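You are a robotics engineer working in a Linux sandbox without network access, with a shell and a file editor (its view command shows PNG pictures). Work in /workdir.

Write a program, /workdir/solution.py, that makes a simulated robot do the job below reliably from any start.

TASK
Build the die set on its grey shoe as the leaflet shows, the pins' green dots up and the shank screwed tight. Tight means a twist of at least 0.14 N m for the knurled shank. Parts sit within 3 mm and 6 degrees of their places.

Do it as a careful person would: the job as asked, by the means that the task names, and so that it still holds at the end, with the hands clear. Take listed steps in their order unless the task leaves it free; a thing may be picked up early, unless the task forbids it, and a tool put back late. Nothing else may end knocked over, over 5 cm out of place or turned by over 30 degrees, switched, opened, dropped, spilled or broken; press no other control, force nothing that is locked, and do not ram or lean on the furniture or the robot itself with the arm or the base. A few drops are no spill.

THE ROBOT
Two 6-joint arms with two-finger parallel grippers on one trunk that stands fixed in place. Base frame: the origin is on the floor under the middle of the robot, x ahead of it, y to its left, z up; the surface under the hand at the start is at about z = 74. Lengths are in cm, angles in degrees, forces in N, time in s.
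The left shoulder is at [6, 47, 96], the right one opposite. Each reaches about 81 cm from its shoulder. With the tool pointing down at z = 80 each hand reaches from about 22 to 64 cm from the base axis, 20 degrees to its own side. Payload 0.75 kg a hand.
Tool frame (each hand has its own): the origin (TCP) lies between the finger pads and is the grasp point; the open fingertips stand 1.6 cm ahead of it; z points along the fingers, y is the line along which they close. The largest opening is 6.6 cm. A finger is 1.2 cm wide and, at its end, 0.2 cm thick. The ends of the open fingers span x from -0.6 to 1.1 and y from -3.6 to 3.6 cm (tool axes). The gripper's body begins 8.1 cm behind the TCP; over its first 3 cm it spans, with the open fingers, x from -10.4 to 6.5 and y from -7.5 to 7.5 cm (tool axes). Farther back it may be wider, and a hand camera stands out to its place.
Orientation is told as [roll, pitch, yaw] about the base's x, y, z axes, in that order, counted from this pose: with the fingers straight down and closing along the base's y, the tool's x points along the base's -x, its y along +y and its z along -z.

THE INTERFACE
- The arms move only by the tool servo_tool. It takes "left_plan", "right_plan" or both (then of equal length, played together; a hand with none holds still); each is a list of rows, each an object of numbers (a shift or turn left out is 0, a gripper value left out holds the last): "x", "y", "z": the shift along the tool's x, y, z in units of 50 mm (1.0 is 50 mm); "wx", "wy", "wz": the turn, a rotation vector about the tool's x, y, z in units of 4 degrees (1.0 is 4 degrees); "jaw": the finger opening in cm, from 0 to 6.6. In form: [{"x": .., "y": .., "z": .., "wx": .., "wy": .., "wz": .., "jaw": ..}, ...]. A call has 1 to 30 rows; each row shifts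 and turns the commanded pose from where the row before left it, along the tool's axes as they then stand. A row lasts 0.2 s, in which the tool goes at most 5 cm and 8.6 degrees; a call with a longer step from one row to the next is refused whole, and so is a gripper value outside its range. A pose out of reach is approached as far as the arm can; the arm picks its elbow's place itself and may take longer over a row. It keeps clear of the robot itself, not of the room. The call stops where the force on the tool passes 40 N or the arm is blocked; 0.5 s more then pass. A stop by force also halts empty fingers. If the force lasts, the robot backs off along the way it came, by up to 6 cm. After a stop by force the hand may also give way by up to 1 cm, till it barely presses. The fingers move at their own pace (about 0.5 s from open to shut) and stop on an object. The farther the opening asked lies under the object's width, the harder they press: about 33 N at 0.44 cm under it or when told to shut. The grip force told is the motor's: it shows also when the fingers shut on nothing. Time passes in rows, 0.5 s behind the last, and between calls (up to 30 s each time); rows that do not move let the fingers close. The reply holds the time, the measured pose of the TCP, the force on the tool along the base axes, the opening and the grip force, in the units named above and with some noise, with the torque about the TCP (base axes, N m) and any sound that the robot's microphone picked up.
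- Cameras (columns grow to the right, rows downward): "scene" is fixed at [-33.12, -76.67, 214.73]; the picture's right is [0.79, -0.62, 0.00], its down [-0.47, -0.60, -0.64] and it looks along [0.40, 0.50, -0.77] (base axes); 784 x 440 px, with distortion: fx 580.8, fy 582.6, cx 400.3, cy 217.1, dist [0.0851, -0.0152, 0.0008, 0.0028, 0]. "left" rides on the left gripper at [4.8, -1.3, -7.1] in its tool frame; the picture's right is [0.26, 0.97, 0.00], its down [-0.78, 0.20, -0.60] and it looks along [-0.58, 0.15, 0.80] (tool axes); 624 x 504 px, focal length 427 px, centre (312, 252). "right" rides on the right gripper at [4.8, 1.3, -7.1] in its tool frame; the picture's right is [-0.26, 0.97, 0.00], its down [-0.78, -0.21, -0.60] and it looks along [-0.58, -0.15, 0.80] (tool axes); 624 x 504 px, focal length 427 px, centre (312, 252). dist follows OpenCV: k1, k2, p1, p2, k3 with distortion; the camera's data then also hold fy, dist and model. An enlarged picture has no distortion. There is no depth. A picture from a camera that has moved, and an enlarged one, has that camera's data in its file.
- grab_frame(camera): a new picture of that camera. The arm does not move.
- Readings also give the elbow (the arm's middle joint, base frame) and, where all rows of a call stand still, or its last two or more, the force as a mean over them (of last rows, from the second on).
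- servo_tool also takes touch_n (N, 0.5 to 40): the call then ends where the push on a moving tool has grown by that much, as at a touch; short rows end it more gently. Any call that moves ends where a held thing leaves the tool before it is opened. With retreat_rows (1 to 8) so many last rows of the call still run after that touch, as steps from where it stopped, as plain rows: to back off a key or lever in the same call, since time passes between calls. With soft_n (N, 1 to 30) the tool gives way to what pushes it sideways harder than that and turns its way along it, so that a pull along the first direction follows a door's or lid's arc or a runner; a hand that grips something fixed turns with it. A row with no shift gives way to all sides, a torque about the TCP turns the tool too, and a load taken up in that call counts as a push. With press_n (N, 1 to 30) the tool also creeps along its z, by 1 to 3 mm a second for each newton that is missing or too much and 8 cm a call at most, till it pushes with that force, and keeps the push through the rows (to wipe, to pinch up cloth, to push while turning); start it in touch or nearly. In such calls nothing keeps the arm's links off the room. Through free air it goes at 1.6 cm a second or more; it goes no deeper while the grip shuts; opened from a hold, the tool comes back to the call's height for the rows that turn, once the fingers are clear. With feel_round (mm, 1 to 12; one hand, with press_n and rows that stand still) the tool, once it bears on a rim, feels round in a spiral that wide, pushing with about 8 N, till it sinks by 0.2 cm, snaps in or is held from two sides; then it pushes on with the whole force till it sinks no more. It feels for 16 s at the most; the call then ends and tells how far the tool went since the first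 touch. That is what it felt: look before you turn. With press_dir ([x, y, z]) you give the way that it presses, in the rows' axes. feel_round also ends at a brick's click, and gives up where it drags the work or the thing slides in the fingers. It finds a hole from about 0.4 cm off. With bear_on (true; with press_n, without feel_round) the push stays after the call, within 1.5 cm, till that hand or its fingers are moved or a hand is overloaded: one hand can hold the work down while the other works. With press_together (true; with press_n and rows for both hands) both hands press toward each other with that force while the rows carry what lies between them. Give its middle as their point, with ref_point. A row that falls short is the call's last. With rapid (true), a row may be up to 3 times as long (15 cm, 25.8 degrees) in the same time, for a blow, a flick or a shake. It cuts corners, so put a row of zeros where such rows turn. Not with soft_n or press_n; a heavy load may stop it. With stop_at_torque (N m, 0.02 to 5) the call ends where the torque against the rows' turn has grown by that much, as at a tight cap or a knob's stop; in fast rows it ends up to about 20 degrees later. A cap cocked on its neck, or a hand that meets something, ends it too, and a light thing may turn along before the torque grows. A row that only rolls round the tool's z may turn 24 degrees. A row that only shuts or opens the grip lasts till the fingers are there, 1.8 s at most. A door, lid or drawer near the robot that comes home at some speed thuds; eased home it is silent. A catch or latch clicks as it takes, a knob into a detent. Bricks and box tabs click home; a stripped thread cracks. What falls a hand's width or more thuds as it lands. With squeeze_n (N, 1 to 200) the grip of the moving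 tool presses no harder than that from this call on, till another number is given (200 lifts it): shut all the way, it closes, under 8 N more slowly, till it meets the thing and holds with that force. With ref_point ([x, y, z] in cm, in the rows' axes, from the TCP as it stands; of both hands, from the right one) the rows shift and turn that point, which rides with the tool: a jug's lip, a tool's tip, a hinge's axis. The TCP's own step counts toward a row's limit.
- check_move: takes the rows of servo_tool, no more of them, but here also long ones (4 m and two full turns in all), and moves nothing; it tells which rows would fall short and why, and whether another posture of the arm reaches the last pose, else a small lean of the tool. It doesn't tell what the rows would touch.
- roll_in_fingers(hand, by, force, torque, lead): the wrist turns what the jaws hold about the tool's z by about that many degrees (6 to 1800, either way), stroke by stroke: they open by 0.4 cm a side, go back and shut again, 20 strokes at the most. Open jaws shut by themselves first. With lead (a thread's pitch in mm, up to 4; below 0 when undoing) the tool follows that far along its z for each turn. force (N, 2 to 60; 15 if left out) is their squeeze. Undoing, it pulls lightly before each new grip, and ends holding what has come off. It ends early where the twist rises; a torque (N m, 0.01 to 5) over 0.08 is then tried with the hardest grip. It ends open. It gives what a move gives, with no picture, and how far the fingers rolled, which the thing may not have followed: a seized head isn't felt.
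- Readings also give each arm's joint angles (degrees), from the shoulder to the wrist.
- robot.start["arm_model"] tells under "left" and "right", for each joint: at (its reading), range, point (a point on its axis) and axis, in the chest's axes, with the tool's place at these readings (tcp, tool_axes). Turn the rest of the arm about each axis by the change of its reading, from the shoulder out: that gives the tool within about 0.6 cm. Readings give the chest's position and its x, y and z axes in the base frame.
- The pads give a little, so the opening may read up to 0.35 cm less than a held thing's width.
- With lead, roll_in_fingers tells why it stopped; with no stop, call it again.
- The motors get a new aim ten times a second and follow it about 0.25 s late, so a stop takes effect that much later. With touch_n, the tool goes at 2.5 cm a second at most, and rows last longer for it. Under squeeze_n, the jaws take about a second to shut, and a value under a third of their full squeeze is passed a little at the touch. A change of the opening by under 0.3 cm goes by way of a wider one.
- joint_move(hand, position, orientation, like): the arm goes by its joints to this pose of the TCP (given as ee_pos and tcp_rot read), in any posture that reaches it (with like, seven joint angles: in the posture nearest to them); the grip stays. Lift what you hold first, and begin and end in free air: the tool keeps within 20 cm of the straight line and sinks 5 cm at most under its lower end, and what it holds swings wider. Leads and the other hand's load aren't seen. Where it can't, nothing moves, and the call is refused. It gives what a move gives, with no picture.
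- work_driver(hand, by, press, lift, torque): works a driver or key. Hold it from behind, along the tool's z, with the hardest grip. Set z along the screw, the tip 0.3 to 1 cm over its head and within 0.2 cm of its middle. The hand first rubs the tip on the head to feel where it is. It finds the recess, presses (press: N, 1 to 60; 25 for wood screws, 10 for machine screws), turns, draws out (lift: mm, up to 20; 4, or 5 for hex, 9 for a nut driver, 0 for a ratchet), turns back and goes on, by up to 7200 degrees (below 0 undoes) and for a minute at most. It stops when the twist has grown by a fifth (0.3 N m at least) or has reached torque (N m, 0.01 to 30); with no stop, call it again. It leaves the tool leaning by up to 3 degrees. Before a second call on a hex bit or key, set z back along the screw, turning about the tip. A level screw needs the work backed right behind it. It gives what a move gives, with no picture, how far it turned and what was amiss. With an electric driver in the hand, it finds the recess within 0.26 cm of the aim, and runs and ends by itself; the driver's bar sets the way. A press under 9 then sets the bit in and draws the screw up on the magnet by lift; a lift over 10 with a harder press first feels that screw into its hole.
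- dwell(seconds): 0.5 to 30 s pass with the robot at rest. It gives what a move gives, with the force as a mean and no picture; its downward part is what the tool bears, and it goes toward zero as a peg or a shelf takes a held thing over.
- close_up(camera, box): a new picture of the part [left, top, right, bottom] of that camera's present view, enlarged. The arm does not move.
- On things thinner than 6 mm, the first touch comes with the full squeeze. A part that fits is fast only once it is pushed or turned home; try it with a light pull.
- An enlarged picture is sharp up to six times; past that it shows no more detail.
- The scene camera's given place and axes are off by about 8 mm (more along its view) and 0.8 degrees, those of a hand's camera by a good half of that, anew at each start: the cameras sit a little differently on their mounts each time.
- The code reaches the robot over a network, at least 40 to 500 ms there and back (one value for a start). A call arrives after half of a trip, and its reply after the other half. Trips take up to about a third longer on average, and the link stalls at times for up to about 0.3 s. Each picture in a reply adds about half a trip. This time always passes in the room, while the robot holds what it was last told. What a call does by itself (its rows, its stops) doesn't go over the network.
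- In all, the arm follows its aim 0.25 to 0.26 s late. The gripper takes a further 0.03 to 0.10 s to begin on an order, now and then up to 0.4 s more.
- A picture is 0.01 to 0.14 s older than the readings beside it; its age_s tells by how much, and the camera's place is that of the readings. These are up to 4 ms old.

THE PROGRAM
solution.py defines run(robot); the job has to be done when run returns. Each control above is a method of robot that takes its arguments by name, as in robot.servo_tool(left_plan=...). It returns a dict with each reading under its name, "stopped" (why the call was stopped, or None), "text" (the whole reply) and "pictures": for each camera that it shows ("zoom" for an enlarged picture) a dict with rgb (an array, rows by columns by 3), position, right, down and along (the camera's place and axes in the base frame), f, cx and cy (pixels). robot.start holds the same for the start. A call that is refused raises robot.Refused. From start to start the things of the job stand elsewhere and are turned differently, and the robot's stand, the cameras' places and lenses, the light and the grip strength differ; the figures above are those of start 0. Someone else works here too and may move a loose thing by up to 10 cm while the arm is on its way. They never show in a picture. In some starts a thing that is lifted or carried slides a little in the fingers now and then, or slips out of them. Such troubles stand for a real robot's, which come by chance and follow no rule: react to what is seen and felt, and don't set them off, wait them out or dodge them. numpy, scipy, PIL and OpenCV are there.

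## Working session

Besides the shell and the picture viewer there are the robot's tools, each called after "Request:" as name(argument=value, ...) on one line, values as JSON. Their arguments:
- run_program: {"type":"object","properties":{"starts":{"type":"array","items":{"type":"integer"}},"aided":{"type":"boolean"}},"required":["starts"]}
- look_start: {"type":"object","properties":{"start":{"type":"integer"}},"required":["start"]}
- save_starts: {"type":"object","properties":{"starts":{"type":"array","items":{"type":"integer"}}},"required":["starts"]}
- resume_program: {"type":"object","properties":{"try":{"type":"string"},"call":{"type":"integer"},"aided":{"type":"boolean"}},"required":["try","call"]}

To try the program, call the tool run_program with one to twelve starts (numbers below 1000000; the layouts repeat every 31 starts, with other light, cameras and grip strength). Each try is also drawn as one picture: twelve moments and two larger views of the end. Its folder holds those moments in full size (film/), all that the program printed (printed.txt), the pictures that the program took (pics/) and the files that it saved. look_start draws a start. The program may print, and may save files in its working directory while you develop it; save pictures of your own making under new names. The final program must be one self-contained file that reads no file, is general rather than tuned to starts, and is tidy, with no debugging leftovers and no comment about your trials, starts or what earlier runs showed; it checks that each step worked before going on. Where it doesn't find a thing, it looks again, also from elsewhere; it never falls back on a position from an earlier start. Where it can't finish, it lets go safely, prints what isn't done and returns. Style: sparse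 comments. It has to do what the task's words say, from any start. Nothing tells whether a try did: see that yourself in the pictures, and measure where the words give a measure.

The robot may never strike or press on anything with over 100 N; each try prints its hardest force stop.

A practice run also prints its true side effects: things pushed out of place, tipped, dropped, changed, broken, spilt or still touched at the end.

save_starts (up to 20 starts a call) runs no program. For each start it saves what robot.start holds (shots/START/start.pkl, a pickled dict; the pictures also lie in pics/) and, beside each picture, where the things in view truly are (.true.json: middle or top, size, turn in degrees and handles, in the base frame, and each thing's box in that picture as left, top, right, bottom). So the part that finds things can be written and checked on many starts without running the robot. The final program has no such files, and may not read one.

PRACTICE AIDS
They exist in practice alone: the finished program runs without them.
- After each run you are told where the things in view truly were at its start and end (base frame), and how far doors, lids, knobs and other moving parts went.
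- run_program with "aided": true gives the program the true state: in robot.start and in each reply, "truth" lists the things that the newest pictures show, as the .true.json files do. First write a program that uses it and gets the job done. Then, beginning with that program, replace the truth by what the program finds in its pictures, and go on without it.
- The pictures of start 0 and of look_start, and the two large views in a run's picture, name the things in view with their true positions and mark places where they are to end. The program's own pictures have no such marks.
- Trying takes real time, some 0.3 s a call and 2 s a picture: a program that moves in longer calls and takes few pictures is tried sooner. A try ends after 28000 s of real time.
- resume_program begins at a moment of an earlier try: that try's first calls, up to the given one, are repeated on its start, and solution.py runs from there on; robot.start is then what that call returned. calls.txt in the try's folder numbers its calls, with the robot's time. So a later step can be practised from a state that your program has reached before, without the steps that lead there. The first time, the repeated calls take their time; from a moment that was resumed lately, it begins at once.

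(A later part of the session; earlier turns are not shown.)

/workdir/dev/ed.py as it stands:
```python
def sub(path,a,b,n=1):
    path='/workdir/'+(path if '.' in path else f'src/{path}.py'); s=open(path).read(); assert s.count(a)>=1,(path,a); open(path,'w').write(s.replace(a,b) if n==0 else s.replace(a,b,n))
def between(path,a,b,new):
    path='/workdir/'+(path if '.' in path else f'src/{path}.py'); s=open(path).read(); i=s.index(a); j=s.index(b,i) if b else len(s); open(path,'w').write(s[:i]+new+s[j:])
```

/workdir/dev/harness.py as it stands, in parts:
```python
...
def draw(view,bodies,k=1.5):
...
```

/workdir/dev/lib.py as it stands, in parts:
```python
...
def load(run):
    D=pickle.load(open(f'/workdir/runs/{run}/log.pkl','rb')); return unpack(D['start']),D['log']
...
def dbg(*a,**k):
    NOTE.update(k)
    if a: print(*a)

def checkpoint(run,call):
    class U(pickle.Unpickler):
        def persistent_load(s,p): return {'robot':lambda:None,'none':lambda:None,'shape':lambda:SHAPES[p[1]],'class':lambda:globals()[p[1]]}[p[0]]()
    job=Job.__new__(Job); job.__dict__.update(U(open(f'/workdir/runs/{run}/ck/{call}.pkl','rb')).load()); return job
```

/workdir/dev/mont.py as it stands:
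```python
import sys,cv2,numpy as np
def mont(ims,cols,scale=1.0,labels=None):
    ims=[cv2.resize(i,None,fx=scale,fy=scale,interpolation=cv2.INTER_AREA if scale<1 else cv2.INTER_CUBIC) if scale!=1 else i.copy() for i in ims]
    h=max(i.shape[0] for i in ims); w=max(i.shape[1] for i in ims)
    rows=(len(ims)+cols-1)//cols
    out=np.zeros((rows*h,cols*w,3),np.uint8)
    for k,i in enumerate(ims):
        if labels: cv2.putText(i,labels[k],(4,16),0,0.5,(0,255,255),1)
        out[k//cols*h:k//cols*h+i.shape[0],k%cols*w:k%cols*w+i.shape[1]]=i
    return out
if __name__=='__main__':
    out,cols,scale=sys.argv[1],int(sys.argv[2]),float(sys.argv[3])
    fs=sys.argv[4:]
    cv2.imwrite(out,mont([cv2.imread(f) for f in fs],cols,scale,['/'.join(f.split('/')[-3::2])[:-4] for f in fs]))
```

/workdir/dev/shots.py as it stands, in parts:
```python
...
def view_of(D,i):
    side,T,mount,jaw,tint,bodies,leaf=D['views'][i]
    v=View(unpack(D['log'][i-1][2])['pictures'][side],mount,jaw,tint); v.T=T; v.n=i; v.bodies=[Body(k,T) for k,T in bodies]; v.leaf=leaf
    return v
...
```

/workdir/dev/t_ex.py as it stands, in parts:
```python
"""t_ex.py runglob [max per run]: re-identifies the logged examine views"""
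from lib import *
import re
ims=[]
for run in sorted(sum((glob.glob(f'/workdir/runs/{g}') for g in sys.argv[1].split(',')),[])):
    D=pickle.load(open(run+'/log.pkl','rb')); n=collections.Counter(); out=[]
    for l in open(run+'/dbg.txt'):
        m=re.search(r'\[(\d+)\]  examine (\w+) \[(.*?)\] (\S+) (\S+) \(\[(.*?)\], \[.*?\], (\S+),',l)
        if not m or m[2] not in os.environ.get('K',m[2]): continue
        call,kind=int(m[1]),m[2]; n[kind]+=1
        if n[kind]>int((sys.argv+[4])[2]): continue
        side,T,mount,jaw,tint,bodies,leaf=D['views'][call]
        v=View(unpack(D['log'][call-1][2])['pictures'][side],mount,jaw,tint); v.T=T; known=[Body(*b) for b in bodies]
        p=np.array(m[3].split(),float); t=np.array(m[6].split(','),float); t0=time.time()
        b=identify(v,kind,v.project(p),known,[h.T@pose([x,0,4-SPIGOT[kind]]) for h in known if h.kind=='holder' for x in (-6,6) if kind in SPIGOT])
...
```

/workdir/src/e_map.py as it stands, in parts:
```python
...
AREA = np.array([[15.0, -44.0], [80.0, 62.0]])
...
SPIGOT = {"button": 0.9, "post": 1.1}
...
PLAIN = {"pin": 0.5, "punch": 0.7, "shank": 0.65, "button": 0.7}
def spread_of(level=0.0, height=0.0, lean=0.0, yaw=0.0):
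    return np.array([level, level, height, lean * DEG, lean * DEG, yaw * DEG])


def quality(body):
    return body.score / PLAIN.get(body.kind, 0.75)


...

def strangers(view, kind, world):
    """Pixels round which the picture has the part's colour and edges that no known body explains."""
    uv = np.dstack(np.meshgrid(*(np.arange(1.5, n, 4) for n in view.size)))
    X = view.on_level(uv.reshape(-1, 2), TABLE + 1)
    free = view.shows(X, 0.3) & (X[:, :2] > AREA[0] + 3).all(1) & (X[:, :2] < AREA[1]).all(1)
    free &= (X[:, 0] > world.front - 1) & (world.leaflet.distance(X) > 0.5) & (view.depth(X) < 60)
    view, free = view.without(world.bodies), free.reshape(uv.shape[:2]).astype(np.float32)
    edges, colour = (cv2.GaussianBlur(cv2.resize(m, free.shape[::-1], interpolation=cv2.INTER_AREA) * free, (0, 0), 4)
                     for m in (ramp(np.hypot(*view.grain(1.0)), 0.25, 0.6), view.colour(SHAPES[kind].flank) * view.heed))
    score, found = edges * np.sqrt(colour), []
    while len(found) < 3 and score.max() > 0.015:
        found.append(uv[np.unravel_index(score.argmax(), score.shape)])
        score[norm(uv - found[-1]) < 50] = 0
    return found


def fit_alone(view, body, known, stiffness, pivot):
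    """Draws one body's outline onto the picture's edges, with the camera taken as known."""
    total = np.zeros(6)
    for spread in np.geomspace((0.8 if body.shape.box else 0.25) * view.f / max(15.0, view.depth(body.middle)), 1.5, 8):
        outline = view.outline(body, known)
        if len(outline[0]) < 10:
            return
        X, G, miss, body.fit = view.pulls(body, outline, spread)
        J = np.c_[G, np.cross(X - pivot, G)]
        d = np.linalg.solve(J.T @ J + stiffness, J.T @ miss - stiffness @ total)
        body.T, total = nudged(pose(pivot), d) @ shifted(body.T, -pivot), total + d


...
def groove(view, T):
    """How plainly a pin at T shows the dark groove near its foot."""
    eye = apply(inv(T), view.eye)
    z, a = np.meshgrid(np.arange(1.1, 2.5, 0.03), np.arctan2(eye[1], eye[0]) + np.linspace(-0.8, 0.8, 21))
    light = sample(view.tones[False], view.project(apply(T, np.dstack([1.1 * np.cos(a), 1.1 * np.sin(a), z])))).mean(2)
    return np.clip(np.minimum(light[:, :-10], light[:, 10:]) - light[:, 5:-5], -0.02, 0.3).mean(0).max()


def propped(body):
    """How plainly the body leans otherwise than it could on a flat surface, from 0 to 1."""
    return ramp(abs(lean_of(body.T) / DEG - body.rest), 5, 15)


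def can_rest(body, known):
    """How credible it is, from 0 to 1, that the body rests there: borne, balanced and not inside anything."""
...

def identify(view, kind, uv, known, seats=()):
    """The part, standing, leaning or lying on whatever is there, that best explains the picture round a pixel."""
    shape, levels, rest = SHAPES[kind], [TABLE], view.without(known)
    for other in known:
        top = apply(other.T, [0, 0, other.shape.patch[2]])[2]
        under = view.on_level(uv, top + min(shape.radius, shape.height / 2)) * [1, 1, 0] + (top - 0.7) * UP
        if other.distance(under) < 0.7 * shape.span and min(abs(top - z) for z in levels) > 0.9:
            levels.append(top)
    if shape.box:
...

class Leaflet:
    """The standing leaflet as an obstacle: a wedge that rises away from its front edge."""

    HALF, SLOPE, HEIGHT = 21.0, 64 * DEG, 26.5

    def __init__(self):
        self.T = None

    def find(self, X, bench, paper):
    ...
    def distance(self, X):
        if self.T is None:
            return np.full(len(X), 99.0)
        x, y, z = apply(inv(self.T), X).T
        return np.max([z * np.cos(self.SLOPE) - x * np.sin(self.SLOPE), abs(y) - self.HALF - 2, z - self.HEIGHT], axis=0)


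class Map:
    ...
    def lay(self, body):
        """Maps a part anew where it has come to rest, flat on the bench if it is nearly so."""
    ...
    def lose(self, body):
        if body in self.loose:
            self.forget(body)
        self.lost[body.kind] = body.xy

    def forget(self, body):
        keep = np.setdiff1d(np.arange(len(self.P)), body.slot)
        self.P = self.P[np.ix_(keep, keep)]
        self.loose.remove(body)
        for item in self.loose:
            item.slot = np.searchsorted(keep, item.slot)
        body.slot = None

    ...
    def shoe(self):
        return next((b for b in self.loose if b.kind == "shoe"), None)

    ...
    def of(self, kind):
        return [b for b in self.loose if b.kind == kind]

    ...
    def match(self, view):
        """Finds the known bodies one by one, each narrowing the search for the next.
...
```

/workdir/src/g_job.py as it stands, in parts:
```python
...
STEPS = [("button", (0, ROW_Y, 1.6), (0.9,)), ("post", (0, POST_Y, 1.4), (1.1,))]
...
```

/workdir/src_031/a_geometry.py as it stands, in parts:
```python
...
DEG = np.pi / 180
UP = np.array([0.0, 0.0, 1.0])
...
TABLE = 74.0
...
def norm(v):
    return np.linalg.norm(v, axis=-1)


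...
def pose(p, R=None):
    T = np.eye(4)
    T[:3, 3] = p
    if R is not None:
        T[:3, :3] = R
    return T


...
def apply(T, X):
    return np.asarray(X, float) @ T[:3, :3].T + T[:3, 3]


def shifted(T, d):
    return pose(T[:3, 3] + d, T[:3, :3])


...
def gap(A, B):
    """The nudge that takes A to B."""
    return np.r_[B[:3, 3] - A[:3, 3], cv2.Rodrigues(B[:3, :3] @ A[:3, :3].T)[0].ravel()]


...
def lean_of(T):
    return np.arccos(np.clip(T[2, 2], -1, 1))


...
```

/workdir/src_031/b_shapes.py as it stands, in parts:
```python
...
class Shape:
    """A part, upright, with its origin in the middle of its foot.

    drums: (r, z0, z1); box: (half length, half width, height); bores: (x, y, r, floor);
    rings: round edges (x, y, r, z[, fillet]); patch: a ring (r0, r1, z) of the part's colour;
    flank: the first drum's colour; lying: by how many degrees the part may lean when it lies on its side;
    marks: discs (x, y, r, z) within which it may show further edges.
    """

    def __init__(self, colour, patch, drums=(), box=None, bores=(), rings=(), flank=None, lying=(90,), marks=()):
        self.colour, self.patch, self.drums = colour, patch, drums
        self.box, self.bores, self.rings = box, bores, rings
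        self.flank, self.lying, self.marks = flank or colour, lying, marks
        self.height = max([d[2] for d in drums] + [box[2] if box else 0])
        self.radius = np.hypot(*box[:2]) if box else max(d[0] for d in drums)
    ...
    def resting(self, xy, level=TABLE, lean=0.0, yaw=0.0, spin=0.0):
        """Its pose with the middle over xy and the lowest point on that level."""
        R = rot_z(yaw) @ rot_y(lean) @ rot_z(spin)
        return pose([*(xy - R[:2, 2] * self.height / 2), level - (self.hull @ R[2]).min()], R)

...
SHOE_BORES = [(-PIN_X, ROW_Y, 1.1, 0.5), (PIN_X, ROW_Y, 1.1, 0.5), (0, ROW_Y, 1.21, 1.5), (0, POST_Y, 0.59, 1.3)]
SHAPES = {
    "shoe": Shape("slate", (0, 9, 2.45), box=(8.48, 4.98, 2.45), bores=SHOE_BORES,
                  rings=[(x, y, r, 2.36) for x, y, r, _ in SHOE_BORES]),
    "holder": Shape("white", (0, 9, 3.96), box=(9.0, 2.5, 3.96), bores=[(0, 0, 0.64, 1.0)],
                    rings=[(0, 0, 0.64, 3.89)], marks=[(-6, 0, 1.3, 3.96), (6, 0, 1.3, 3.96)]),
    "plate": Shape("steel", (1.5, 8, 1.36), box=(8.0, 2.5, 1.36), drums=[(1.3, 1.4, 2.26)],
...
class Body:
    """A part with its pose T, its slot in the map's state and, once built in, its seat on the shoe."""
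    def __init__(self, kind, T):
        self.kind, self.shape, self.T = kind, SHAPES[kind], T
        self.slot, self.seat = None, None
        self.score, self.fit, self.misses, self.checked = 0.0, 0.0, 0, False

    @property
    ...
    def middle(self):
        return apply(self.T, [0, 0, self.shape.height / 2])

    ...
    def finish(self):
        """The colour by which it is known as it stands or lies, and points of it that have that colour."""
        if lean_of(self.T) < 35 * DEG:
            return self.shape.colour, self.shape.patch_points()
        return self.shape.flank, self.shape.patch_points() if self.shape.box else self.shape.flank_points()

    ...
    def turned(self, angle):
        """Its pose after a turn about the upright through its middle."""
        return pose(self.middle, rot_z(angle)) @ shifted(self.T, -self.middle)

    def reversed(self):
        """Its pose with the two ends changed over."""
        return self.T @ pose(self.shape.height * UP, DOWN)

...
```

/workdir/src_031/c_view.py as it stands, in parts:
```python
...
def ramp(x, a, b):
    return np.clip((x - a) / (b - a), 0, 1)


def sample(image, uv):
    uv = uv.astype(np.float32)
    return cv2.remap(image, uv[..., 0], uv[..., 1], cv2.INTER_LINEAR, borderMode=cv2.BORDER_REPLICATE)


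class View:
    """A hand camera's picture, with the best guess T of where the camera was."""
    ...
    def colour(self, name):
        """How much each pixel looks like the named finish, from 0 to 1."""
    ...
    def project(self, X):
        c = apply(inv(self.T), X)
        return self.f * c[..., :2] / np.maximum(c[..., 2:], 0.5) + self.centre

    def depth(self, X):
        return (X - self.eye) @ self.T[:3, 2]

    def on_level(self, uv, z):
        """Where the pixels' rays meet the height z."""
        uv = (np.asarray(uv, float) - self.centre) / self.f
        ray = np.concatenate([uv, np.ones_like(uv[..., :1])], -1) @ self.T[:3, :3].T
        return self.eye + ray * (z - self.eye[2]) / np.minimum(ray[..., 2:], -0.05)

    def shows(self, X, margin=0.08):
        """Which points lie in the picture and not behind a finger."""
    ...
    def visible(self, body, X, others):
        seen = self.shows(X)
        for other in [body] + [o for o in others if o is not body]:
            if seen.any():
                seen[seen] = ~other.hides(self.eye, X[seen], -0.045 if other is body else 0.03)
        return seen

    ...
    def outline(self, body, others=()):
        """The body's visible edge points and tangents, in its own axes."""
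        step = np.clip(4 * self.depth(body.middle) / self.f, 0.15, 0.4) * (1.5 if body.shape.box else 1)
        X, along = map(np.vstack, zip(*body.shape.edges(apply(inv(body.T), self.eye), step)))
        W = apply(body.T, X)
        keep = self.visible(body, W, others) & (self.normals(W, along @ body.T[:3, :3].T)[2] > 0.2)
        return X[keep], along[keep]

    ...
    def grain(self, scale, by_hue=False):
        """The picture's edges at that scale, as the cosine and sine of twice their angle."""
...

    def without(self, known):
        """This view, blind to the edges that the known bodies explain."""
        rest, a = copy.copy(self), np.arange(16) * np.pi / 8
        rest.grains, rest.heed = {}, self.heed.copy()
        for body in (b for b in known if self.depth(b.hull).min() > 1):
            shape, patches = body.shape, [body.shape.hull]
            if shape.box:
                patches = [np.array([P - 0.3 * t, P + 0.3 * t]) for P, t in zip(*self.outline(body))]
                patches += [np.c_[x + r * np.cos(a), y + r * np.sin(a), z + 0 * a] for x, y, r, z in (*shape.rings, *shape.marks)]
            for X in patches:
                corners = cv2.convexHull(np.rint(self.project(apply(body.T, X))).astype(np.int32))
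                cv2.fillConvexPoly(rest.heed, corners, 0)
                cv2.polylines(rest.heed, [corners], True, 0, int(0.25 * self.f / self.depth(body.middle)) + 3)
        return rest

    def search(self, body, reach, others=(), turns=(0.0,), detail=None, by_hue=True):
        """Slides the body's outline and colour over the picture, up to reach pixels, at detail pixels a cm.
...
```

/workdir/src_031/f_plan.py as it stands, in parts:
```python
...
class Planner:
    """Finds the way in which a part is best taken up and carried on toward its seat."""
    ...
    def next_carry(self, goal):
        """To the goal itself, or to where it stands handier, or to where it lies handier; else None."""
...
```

View /workdir/v/a.png

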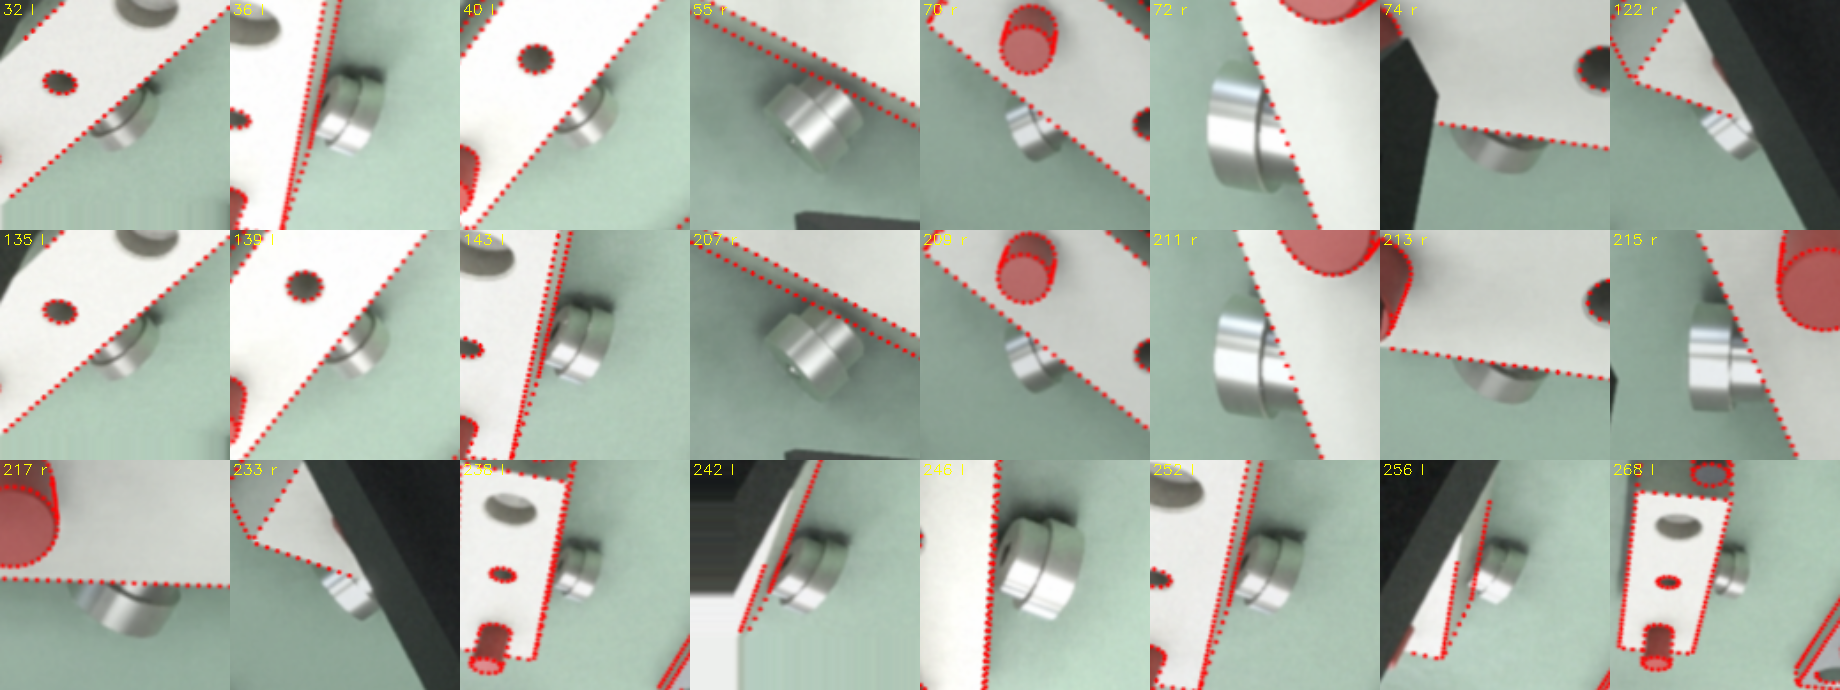

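```bash
cd /workdir; cat > dev/t_201.py <<'E'
from shots import *
D=pickle.load(open('runs/034_start201/log.pkl','rb'))
t=np.array([32.8,-10.4,75.4]); ims=[]
class W: pass
for i in map(int,sys.argv[1:]):
    v=view_of(D,i); w=W(); w.bodies=v.bodies; w.front=20; w.leaflet=Leaflet(); w.leaflet.T=v.leaf
    uv=v.project(t); S=strangers(v,'button',w); t0=time.time()
    b=identify(v,'button',uv,v.bodies)
    print(i,uv.round(),[s.round() for s in S],b.middle,round(lean_of(b.T)/DEG),'q',round(quality(b),2),'rest',round(can_rest(b,v.bodies),2),round(time.time()-t0,1))
    im=draw(v,[b],2,v.bodies); r=int(5*v.f/v.depth(t))*2; c=cv2.resize(cv2.getRectSubPix(im,(2*r,2*r),tuple(map(float,2*uv))),(230,230),interpolation=cv2.INTER_AREA); cv2.putText(c,f'{i} {quality(b):.2f}',(2,14),0,.5,(0,255,255),1); ims.append(c)
cv2.imwrite('v/a.png',mont(ims,8,1))
E
python3 dev/t_201.py 32 36 55 70 72 215 246 268
```

```text
32 [ 97. 452.] [array([102., 454.]), array([358., 290.]), array([318., 322.])] [31.088 -4.513 79.46 ] 91 q 0.36 rest 1.0 1.8
36 [159. 429.] [array([162., 426.]), array([274., 502.]), array([342.,  78.])] [32.742 -9.84  75.504] 91 q 0.43 rest 1.0 0.8
55 [452.  77.] [array([454.,  78.]), array([486., 502.]), array([414., 446.])] [32.599 -9.957 75.438] 97 q 0.45 rest 1.0 0.8
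70 [311. 279.] [array([310., 286.]), array([370., 226.]), array([410., 258.])] [ 30.499 -11.605  79.483] 67 q 0.37 rest 1.0 2.5
72 [136.  88.] [array([126.,  98.]), array([222., 430.]), array([278.,  42.])] [32.918 -9.689 75.411] 91 q 0.43 rest 1.0 2.3
215 [253. 215.] [array([250., 226.]), array([378., 150.]), array([362.,  86.])] [ 30.754 -12.616  79.468] 72 q 0.33 rest 1.0 3.3
246 [306. 275.] [array([306., 274.]), array([290., 226.]), array([234.,  34.])] [32.728 -9.908 75.46 ] 91 q 0.65 rest 1.0 2.2
268 [308. 401.] [array([310., 398.]), array([490., 142.]), array([542., 150.])] [31.362 -1.999 79.434] 90 q 0.41 rest 1.0 1.7
```

View /workdir/v/a.png

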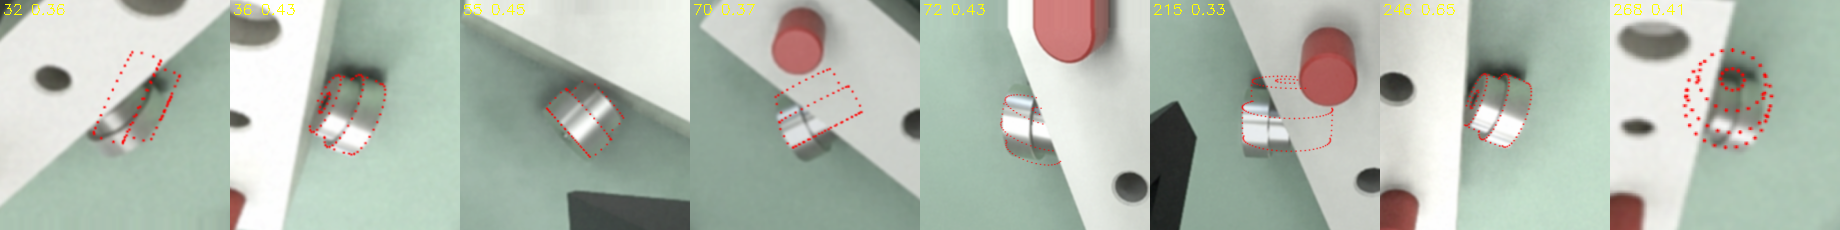

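```bash
cd /workdir; python3 - <<'E'
import sys; sys.path.insert(0,'/workdir/dev')
from shots import *
D=pickle.load(open('runs/034_start201/log.pkl','rb'))
t=np.array([32.8,-10.4,75.4]); v=view_of(D,246); b0=identify(v,'button',v.project(t),v.bodies); print(b0.T)
ims=[]
for flip in (0,1):
  for i in (32,36,55,70,72,215,246,268):
    v=view_of(D,i); b=Body('button',b0.reversed() if flip else b0.T); rest=v.without(v.bodies)
    fit_alone(v,b,v.bodies,np.diag(spread_of(.3,.1,3,8)**-2.),b.middle)
    fin,patch=b.finish(); P=apply(b.T,patch); P=P[v.visible(b,P,v.bodies)]
    print(flip,i,'fit',round(b.fit,2),[round(j.search(b,0,v.bodies,detail=d,by_hue=h)[0],2) for j in (v,rest) for d,h in ((7,1),(12,1),(9,0),(16,0))],'col',sample(v.colour(fin),v.project(P)[None]).mean().round(2),len(v.outline(b,v.bodies)[0]),len(v.outline(b)[0]))
    uv=v.project(t);im=draw(v,[b],3,v.bodies); r=int(3*v.f/v.depth(t))*3; ims.append(cv2.resize(cv2.getRectSubPix(im,(2*r,2*r),tuple(map(float,3*uv))),(230,230),interpolation=cv2.INTER_AREA))
cv2.imwrite('v/a.png',mont(ims,8,1))
job=checkpoint('033_start201',22); w=job.world; w.lose(w.of('button')[0])
for T in (b0.T,b0.reversed()):
    b=Body('button',T); w.lay(b)
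    for slack in (0,1):
        c=Planner(w,b,slack).next_carry(w.shoe.T@pose(STEPS[0][1])); print(T[:3,2],slack,c and (c.cost,c.arm.side,c.goal[:3,3],lean_of(c.goal)/DEG))
    w.forget(b)
E
```

```text
[[-0.015  0.319  0.948 31.79 ]
 [ 0.005  0.948 -0.318 -9.593]
 [-1.    -0.    -0.016 75.476]
 [ 0.     0.     0.     1.   ]]
0 32 fit 0.79 [0.35, 0.37, 0.4, 0.45, 0.35, 0.35, 0.37, 0.44] col 0.52 37 75
0 36 fit 0.82 [0.36, 0.35, 0.4, 0.5, 0.27, 0.26, 0.28, 0.33] col 0.51 80 83
0 55 fit 0.77 [0.27, 0.26, 0.37, 0.42, 0.23, 0.22, 0.31, 0.36] col 0.46 90 90
0 70 fit 0.79 [0.22, 0.27, 0.49, 0.55, 0.23, 0.28, 0.5, 0.53] col 0.58 36 83
0 72 fit 0.94 [0.39, 0.48, 0.55, 0.64, 0.34, 0.42, 0.53, 0.62] col 0.53 67 137
0 215 fit 0.86 [0.22, 0.31, 0.36, 0.48, 0.26, 0.32, 0.29, 0.39] col 0.57 61 110
0 246 fit 0.88 [0.35, 0.4, 0.53, 0.65, 0.32, 0.36, 0.5, 0.6] col 0.56 106 111
0 268 fit 0.83 [0.24, 0.26, 0.35, 0.35, 0.17, 0.21, 0.3, 0.3] col 0.44 49 68
1 32 fit 0.62 [0.15, 0.15, 0.18, 0.23, 0.14, 0.09, 0.1, 0.16] col 0.55 33 71
1 36 fit 0.42 [0.14, 0.13, 0.22, 0.26, 0.11, 0.09, 0.15, 0.19] col 0.41 72 80
1 55 fit 0.32 [0.23, 0.23, 0.27, 0.18, 0.2, 0.2, 0.24, 0.22] col 0.47 84 88
1 70 fit 0.49 [0.15, 0.12, 0.2, 0.16, 0.1, 0.05, 0.11, 0.07] col 0.42 35 81
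1 72 fit 0.57 [0.18, 0.19, 0.2, 0.2, 0.15, 0.12, 0.14, 0.11] col 0.44 60 131
1 215 fit 0.41 [0.01, 0.07, 0.09, 0.05, 0.04, -0.01, -0.0, -0.0] col 0.42 56 96
1 246 fit 0.51 [0.1, 0.08, 0.13, 0.16, 0.08, 0.07, 0.12, 0.14] col 0.38 97 109
1 268 fit 0.56 [0.08, 0.1, 0.19, 0.19, 0.05, 0.07, 0.19, 0.19] col 0.41 37 64
[ 0.948 -0.318 -0.016] 0 (np.float64(63.69206096059589), 'right', array([29., 16., 74.]), np.float64(0.0))
[ 0.948 -0.318 -0.016] 1 (np.float64(63.69206096059589), 'right', array([29., 16., 74.]), np.float64(0.0))
[-0.948  0.318  0.016] 0 None
[-0.948  0.318  0.016] 1 (np.float64(150.06419586252989), 'right', array([ 30.01, -26.  ,  75.49]), np.float64(90.0))
```

View /workdir/v/a.png

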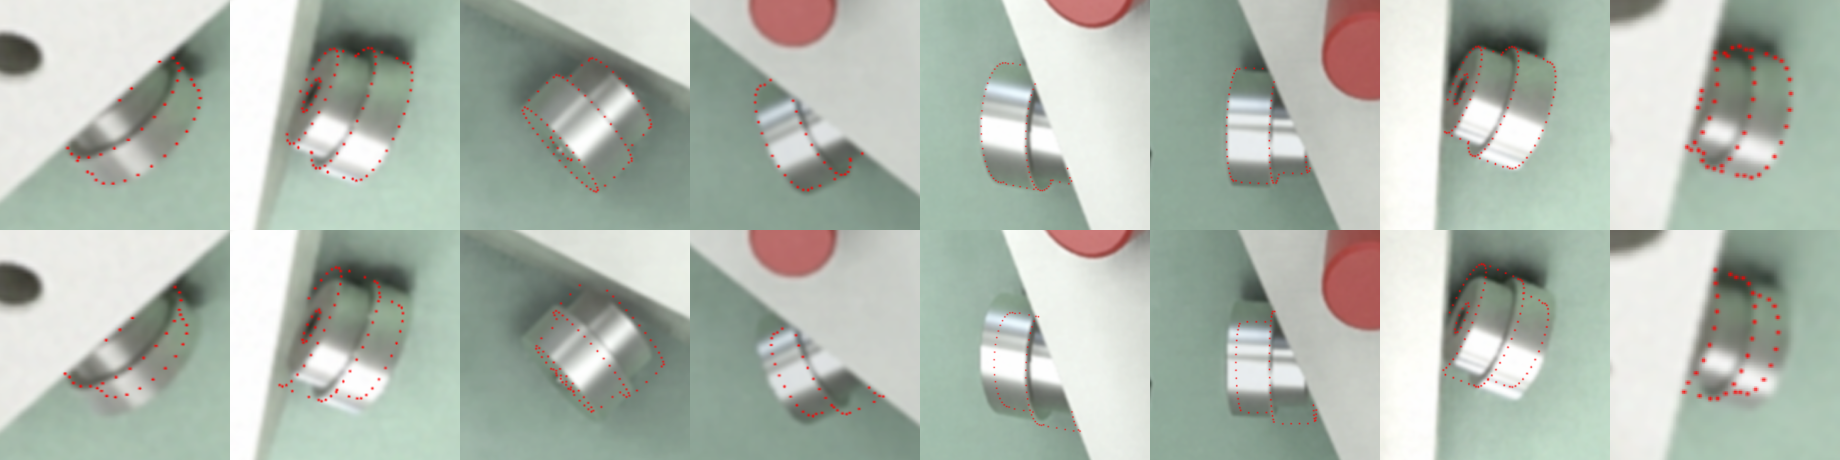

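```bash
cd /workdir
cat > dev/mkseq.py <<'E'
"""collects examine sequences into dev/seqs.pkl"""
from lib import *
import re
out=[]
def rec(D,i): return (i,D['views'][i],D['log'][i-1][2]['pictures'][D['views'][i][0]])
for run in sorted(glob.glob('/workdir/runs/0[23]*')):
    if not os.path.exists(run+'/dbg.txt') or int(run.split('/')[-1][:3])<21: continue
    L=open(run+'/dbg.txt').read()
    if 'examine' not in L and 'SHOT' not in L: continue
    try: D=pickle.load(open(run+'/log.pkl','rb'))
    except Exception: continue
    cur=None; mine=[]
    for l in L.splitlines():
        m=re.match(r'\[(\d+)\] SHOT (\w+) (\[.*\]) (\S+) (\S+)',l)
        if m:
            i,c=int(m[1]),eval(m[3])
            if cur is None or cur['true']!=c: cur=dict(run=run[-12:],kind=m[2],true=c,tilt=float(m[4]),at=np.array(c),views=[]); mine.append(cur)
            if i in D['views'] and not any(v[0]==i for v in cur['views']): cur['views'].append(rec(D,i))
            continue
        m=re.search(r'\[(\d+)\]  examine (\w+) \[(.*?)\] (\S+) (\S+) (?:\(\[(.*?)\], \[.*?\], (\S+),)?',l)
        if m and int(m[1]) in D['views']:
            i,p=int(m[1]),np.array(m[3].split(),float)
            if cur is None or cur['kind']!=m[2] or i-cur['views'][-1][0]>3 or norm(p-cur['at'])>5:
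                cur=dict(run=run[-12:],kind=m[2],true=m[6] and eval('['+m[6]+']'),tilt=m[7] and float(m[7]),at=p,views=[]); mine.append(cur)
            cur['views'].append(rec(D,i))
    for s in mine:
        if len(s['views'])>1 and sum(o['run']==s['run'] and o['kind']==s['kind'] and norm(o['at']-s['at'])<3 for o in out)<1: out.append(s)
D=pickle.load(open('/workdir/runs/034_start201/log.pkl','rb'))
for ii in ((72,246,215),(36,55,70),(215,268,246)): out.append(dict(run='034_start201',kind='button',true=[32.8,-10,75.4],tilt=90,at=np.array([32.8,-10,75.4]),views=[rec(D,i) for i in ii]))
pickle.dump(out,open('/workdir/dev/seqs.pkl','wb'))
print(collections.Counter((s['kind'],bool(s['true']) and bool(norm(s['at']-s['true'])<3.5)) for s in out))
E
python3 dev/mkseq.py; cd dev; python3 - <<'E'
from ed import *
sub('b_shapes','marks: discs (x, y, r, z) within which it may show further edges.','marks: ranges of x, y and z within which it may show further edges.')
sub('b_shapes','rings=[(x, y, r, 2.36) for x, y, r, _ in SHOE_BORES]),','rings=[(x, y, r, 2.36) for x, y, r, _ in SHOE_BORES], marks=[((-3.5, 3.5), (-5,), (0, 2.4))]),')
sub('b_shapes','marks=[(-6, 0, 1.3, 3.96), (6, 0, 1.3, 3.96)]','marks=[((x - 1.3, x + 1.3), (-1.3, 1.3), (4,)) for x in (-6, 6)]')
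between('c_view','    def without(self','            for X in patches','''    def without(self, known, heed):
        """This view, blind where heed is 0 and to the edges that the known bodies explain."""
        rest, a = copy.copy(self), np.arange(16) * np.pi / 8
        rest.grains, rest.heed = {}, cv2.resize(heed.astype(np.float32), self.size.tolist())
        for body in (b for b in known if self.depth(b.hull).min() > 1):
            shape, patches = body.shape, [body.shape.hull]
            if shape.box:
                patches = [np.array([P - 0.3 * t, P + 0.3 * t]) for P, t in zip(*self.outline(body))]
                patches += [np.c_[x + r * np.cos(a), y + r * np.sin(a), z + 0 * a] for x, y, r, z in shape.rings]
                patches += [list(itertools.product(*mark)) for mark in shape.marks]
''')
between('e_map','def strangers(','def fit_alone','''def unexplained(view, world):
    """The view, blind to the fingers, the leaflet, the known bodies and all that is off the bench."""
    uv = np.dstack(np.meshgrid(*(np.arange(1.5, n, 4) for n in view.size)))
    X, above = (view.on_level(uv.reshape(-1, 2), TABLE + z) for z in (0, 8))
    free = view.shows(X, 0.15) & (X[:, :2] > AREA[0] + 3).all(1) & (X[:, :2] < AREA[1]).all(1) & (view.depth(X) < 60)
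    free &= (X[:, 0] > world.front - 1) & (world.leaflet.distance(X) > 0.7) & (world.leaflet.distance(above) > 0)
    return view.without(world.bodies, free.reshape(uv.shape[:2]))


def strangers(rest, kind):
    """Pixels round which such a view has edges and the part's colour, each with how much it stands out."""
    edges, colour = (cv2.GaussianBlur(cv2.resize(m, None, fx=0.25, fy=0.25, interpolation=cv2.INTER_AREA), (0, 0), 4)
                     for m in (ramp(np.hypot(*rest.grain(1.0)), 0.25, 0.6), rest.colour(SHAPES[kind].flank) * rest.heed))
    score, found = edges * np.sqrt(colour), []
    uv = 4 * np.dstack(np.indices(score.shape)[::-1]) + 1.5
    while len(found) < 3 and score.max() > 0.015:
        found.append((uv[np.unravel_index(score.argmax(), score.shape)], score.max()))
        score[norm(uv - found[-1][0]) < 50] = 0
    return found


''')
open('bench.py','w').write('''from lib import *
class W: pass
def seqs():
    for s in pickle.load(open('/workdir/dev/seqs.pkl','rb')):
        if s['kind'] not in os.environ.get('K',s['kind']): continue
        s['real']=bool(s['true']) and bool(norm(s['at']-s['true'])<3.5+3*(s['kind']=='plate')); s['name']=f"{s['run'][:3]}/{s['run'][-3:]}/{s['views'][0][0]}"
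        yield s
def open_view(r):
    i,(side,T,mount,jaw,tint,bodies,leaf),p=r
    v=View({**p,'rgb':cv2.imdecode(p['rgb'],1)},mount,jaw,tint); v.T=T; v.n=i
    w=W(); w.bodies=[Body(*b) for b in bodies]; w.front=20; w.leaflet=Leaflet(); w.leaflet.T=leaf
    return v,w
''')
E
cd ..; python3 - <<'E'
import sys; sys.path.insert(0,'/workdir/dev')
from bench import *
R=collections.defaultdict(list)
for s in seqs():
    o=[]
    for r in s['views'][:3]:
        v,w=open_view(r); at=np.array(s['true']) if s['real'] else s['at']
        w.bodies=[b for b in w.bodies if not(b.kind==s['kind'] and norm(b.middle-at)<3)]
        S=strangers(unexplained(v,w),s['kind']); uv=v.project(at); rad=(1+SHAPES[s['kind']].span)*v.f/v.depth(at)
        o.append(max([x for p,x in S if norm(p-uv)<rad]+[0]))
    R[s['kind'],s['real']].append('/'.join(f'{100*x:.0f}' for x in o))
for k in sorted(R): print(k,' '.join(R[k]))
E
```

```text
Counter({('button', False): 33, ('button', True): 13, ('punch', True): 12, ('pin', True): 12, ('spring', True): 11, ('plate', True): 7, ('shank', True): 7, ('bush', True): 4, ('plate', False): 4, ('shank', False): 4, ('post', True): 3, ('punch', False): 2})
('bush', True) 34/58/61 57/59 55/58 50/59
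('button', False) 0/0/0 11/20/15 21/29 0/0/0 0/0/0 0/0 17/0/0 10/11 0/0/0 0/0/0 0/0/0 0/0 0/0/0 13/0 14/9 0/38 0/0/0 11/11/14 0/0/0 0/0 0/0 0/0/0 15/22/20 0/0/0 0/0 0/0/0 0/0 0/0 0/0 17/9 0/11/12 12/11 0/0
('button', True) 0/44/41 0/20/16 38/60/59 14/16 0/14/0 22/23 33/46 30/45 17/16/17 49/36/54 40/38/35 29/40/18 35/14/38
('pin', True) 53/73/64 47/69/66 44/56/48 41/64 51/58/64 42/47/45 47/52/53 37/40 38/20 38/15 63/56 66/63
('plate', False) 20/17 16/0 44/47 16/9
('plate', True) 47/57/46 43/40/46 51/54 52/50 43/54 42/40 48/52/51
('post', True) 33/46/48 33/45/56 34/35
('punch', False) 7/3/0 0/0/33
('punch', True) 6/21/27 26/40 26/34/43 0/12/23 44/46 42/42 41/43 46/45 20/39 21/23 47/38 25/22
('shank', False) 26/26/23 22/21/25 26/30/27 26/28/26
('shank', True) 32/30/63 61/57/70 43/51 61/46 60/62/56 24/21/22 35/27
('spring', True) 58/75 62/79/75 21/39/42 56/83/77 19/44/43 25/53/54 44/42 50/55 49/49 42/41 46/49
```

```bash
cd /workdir/dev; cp -r ../src ../src_034; python3 - <<'E'
from ed import *
between('e_map','def identify(','class Leaflet','''class Inquiry:
    """Works out, from one picture after another, how a stray part stands, leans or lies on whatever is there.

    Each rival is a list with one fitted body for each picture.
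    """

    def __init__(self, world, kind, seats):
        self.world, self.kind, self.shape, self.seats = world, kind, SHAPES[kind], seats
        self.pictures, self.rivals = [], []

    def rough_poses(self, rest, known, uv):
        shape, levels, tried = self.shape, [TABLE], []
        for other in known:
            top = apply(other.T, [0, 0, other.shape.patch[2]])[2]
            under = rest.on_level(uv, top + min(shape.radius, shape.height / 2)) * [1, 1, 0] + (top - 0.7) * UP
            if other.distance(under) < 0.7 * shape.span and min(abs(top - z) for z in levels) > 0.9:
                levels.append(top)
        if shape.box:
            leans = [(0, 0), (15, 0)] + [(lean, 90) for lean in (20, 45, 65, 90)]
        else:
            leans = [(lean, 0) for lean in shape.lying + (25, 65, 115) * (len(levels) > 1)]
        attitudes = [(lean, yaw, spin) for lean, spin in leans for yaw in range(0, 360, 30)]
        attitudes += [] if shape.box else [(0, 0, 0), (180, 0, 0)]
        for level, attitude in itertools.product(levels, np.array(attitudes) * DEG):
            body = Body(self.kind, shape.resting(np.zeros(2), level, *attitude))
            body.T = shifted(body.T, rest.on_level(uv, body.middle[2]) - body.middle)
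            rest.draw_on(body, max(2.0, 0.8 * shape.span), (), np.arange(-12, 13, 6) * DEG, min(12, 26 / shape.span))
            tried.append(body)
        tried = sorted(tried, key=lambda b: -b.score)[:40]
        for body in tried:
            body.score, body.edge = body.score * (0.6 + 0.4 * can_rest(body, known)), len(rest.outline(body)[0])
        return [b.T for b in sorted(tried, key=lambda b: -merit([b]))[:30 if shape.box else 12]]

    def fitted(self, T, picture, reach=0.0):
        (view, rest, known), body, box = picture, Body(self.kind, T), self.shape.box
        seat = next((S for S in self.seats if norm(gap(S, T)[:3]) < 0.8 and lean_of(T) < 8 * DEG), None)
        judge = rest if seat is None and not box else view
        if reach:
            judge.draw_on(body, reach, known)
        fit_alone(view, body, known, np.diag(spread_of(1.0, *((1.0, 15) if box else (0.3, 6)), 15) ** -2.0), body.middle)
        X = apply(body.T, view.outline(body, known)[0])
        body.edge, body.shown = len(X), view.shows(body.hull).mean() * len(X) / (1 + len(view.outline(body)[0]))
        heeded = sample(judge.heed, view.project(X)[None]).mean() if len(X) else 0
        scores = judge.search(body, 0, known)[0], judge.search(body, 0, known, detail=16, by_hue=False)[0]
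        body.score = np.mean(scores) / max(0.75, heeded) * ramp(body.fit, 0.3 if box else -0.5, 0.75)
        body.score *= can_rest(body, known) if seat is None else 1
        body.edge *= 1 if seat is None else 1.7
        return body

    def add(self, view, uv):
        """Takes in a picture that may show the part round that pixel. Gives the likeliest body so far."""
        picture = view, unexplained(view, self.world), list(self.world.bodies)
        new = [self.fitted(T, picture) for T in self.rough_poses(*picture[1:], uv)]
        new = distinct([[body] for body in new], 4)
        new += [[self.fitted(b.reversed(), picture)] for b, in new[:3] if not self.shape.box]
        new += [[self.fitted(T, picture)] for T in self.seats if norm(view.project(Body(self.kind, T).middle) - uv) < 60]
        rivals = [rival + [self.fitted(clearest(rival).T, picture, 0.6)] for rival in self.rivals]
        rivals += [[self.fitted(body.T, earlier, 0.6) for earlier in self.pictures] + [body] for body, in distinct(new, 5)]
        self.pictures.append(picture)
        self.rivals = distinct(rivals, 6)
        best = self.rivals[0]
        body = Body(self.kind, clearest(best[-2:]).T)
        body.score = sum(b.score * b.shown for b in best) / max(sum(b.shown for b in best), 0.6 * len(best))
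        grooved = sum(groove(p[0], b.T) - groove(p[0], b.reversed()) for p, b in zip(self.pictures, best))
        if self.kind == "spring" and body.T[2, 2] < 0 or self.kind == "pin" and abs(body.T[2, 2]) < 0.8 and grooved < 0:
            body.T = body.reversed()
        return body


def merit(rival):
    """How much of the pictures these fits of one part explain, less how far they disagree."""
    apart = np.mean([norm(b.middle - rival[-1].middle) + 3 * norm(b.T[:3, 2] - rival[-1].T[:3, 2]) for b in rival])
    return sum((b.score - 0.1 - 0.06 * propped(b) - 0.1 * apart) * np.sqrt(b.edge) for b in rival)


def clearest(rival):
    return max(rival, key=lambda body: merit([body]))


def distinct(rivals, count):
    """The best few rivals that differ from one another."""
    kept = []
    for rival in sorted(rivals, key=merit, reverse=True):
        a = rival[-1]
        if all(norm(a.middle - b.middle) > 0.4 or a.T[:3, 2] @ b.T[:3, 2] < 0.98 for *_, b in kept):
            kept.append(rival)
    return kept[:count]


''')
sub('b_shapes','        self.score, self.fit, self.misses, self.checked = 0.0, 0.0, 0, False\n','        self.score, self.fit, self.edge, self.shown = 0.0, 0.0, 0, 0.0\n        self.misses, self.checked = 0, False\n')
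s=open('../src/c_view.py').read().rstrip('\n')+'''

    def draw_on(self, body, reach, *options):
        """Moves the body on its level, by up to so many cm, to where the search finds it."""
        uv = self.project(body.middle)
        body.score, slid, turn = self.search(body, reach * self.f / max(8.0, self.depth(body.middle)), *options)
        body.T = shifted(body.turned(turn), self.on_level(uv + slid, body.middle[2]) - body.middle)
'''
open('../src/c_view.py','w').write(s)
open('t_inq.py','w').write('''"""t_inq.py part(0|1): runs Inquiry on the logged sequences -> dev/inq{part}.pkl"""
from bench import *
out=[]
for k,s in enumerate(seqs()):
    if k%2!=int(sys.argv[1]): continue
    at=np.array(s['true']) if s['real'] else s['at']; q=None; res=[]; t0=time.time()
    for r in s['views'][:3]:
        v,w=open_view(r); w.bodies=[b for b in w.bodies if not(b.kind==s['kind'] and norm(b.middle-at)<3)]
        seats=[h.T@pose([x,0,4-SPIGOT[s['kind']]]) for h in w.bodies if h.kind=='holder' for x in (-6,6) if s['kind'] in SPIGOT]
        seats+=[h.T@pose(p) for h in w.bodies if h.kind=='shoe' for kk,p,_ in STEPS if kk==s['kind']]
        q=q or Inquiry(w,s['kind'],seats); q.world=w
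        b=q.add(v,v.project(at)); res.append((b.T,quality(b),[merit(x) for x in q.rivals[:2]]))
    im=draw(v,[b],1,w.bodies); r=int((1.5+b.shape.span)*v.f/v.depth(at))
    im=cv2.resize(cv2.getRectSubPix(im,(2*r,2*r),tuple(map(float,v.project(b.middle)))),(180,180),interpolation=cv2.INTER_AREA)
    cv2.putText(im,f"{s['name']} {quality(b):.2f}",(2,12),0,.42,(0,255,255),1)
    out.append(({**s,'views':None},res,im,time.time()-t0))
pickle.dump(out,open(f'/workdir/dev/inq{sys.argv[1]}.pkl','wb'))
''')
open('r_inq.py','w').write('''from lib import *
A=sum((pickle.load(open(f'/workdir/dev/inq{i}.pkl','rb')) for i in (0,1)),[]); R=collections.defaultdict(list); ims=[]
for s,res,im,t in A:
    b=Body(s['kind'],res[-1][0]); lean=lean_of(b.T)/DEG
    ok=s['true'] and norm(b.middle-s['true'])<1.3 and (abs(lean-s['tilt'])<12 or s['kind']=='spring' and abs(180-lean-s['tilt'])<12)
    key='ok' if ok else 'WRONG' if s['real'] else 'phantom'
    R[s['kind'],key].append((res[-1][1],f"{res[-1][1]:.2f}"+'L'*bool(b.glints)+(f"[{s['name']} e{norm(b.middle-s['true']):.1f} {lean:.0f}/{s['tilt']:.0f}]" if key=='WRONG' else '')))
    if key=='WRONG' or key=='phantom' and res[-1][1]>.5 or key=='ok' and res[-1][1]<.7: cv2.putText(im,key+' '+s['kind'],(2,172),0,.45,(0,255,255),1); ims.append(im)
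for k in sorted(R): print(*k,' '.join(x for _,x in sorted(R[k])[-14:]))
print('time',max(a[3] for a in A)); cv2.imwrite('/workdir/v/a.png',mont(ims[:30],10,1))
''')
E
cd ..; cat > dev/inq <<'E'
#!/bin/bash
cd /workdir; export OMP_NUM_THREADS=1 OPENBLAS_NUM_THREADS=1; python3 dev/t_inq.py 0 & python3 dev/t_inq.py 1; wait; python3 dev/r_inq.py
E
chmod +x dev/inq; time dev/inq
```

```text
bush ok 1.02 1.12 1.13 1.18
button WRONG 0.83[025/127/29 e1.6 1/0] 1.10[027/143/41 e1.5 1/0]
button ok 0.56L 0.60L 0.61L 0.64L 0.70L 1.10 1.13 1.18 1.20 1.21 1.27
button phantom 0.14L 0.21 0.22 0.22 0.24 0.26 0.26 0.26 0.30 0.31 0.33 0.34 0.41 0.42
pin ok 0.78L 0.87L 0.92L 0.93L 0.93L 0.98L 1.00L 1.04L 1.07 1.11 1.13 1.30
plate WRONG 1.04[028/143/455 e1.5 62/61]
plate ok 0.82 1.14 1.19 1.20 1.22 1.23
plate phantom 0.00 0.27 0.34 0.42
post ok 0.74 0.93 1.17
punch ok 0.55L 0.58L 0.60 0.61L 0.65 0.67L 0.72L 0.73L 0.77L 0.77L 0.95 1.05
punch phantom 0.00L 0.07L
shank ok 0.85 1.07 1.18 1.21 1.22 1.30 1.31
shank phantom 0.32 0.32 0.32 0.41
spring WRONG 1.02[021/104/126 e3.0 1/90] 1.15[027/143/232 e1.4 1/180]
spring ok 0.93 0.94 0.95 0.97 1.04 1.07 1.09 1.16 1.17
time 25.193562507629395
real	6m35.482s
user	12m53.984s
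sys	0m1.108s
```

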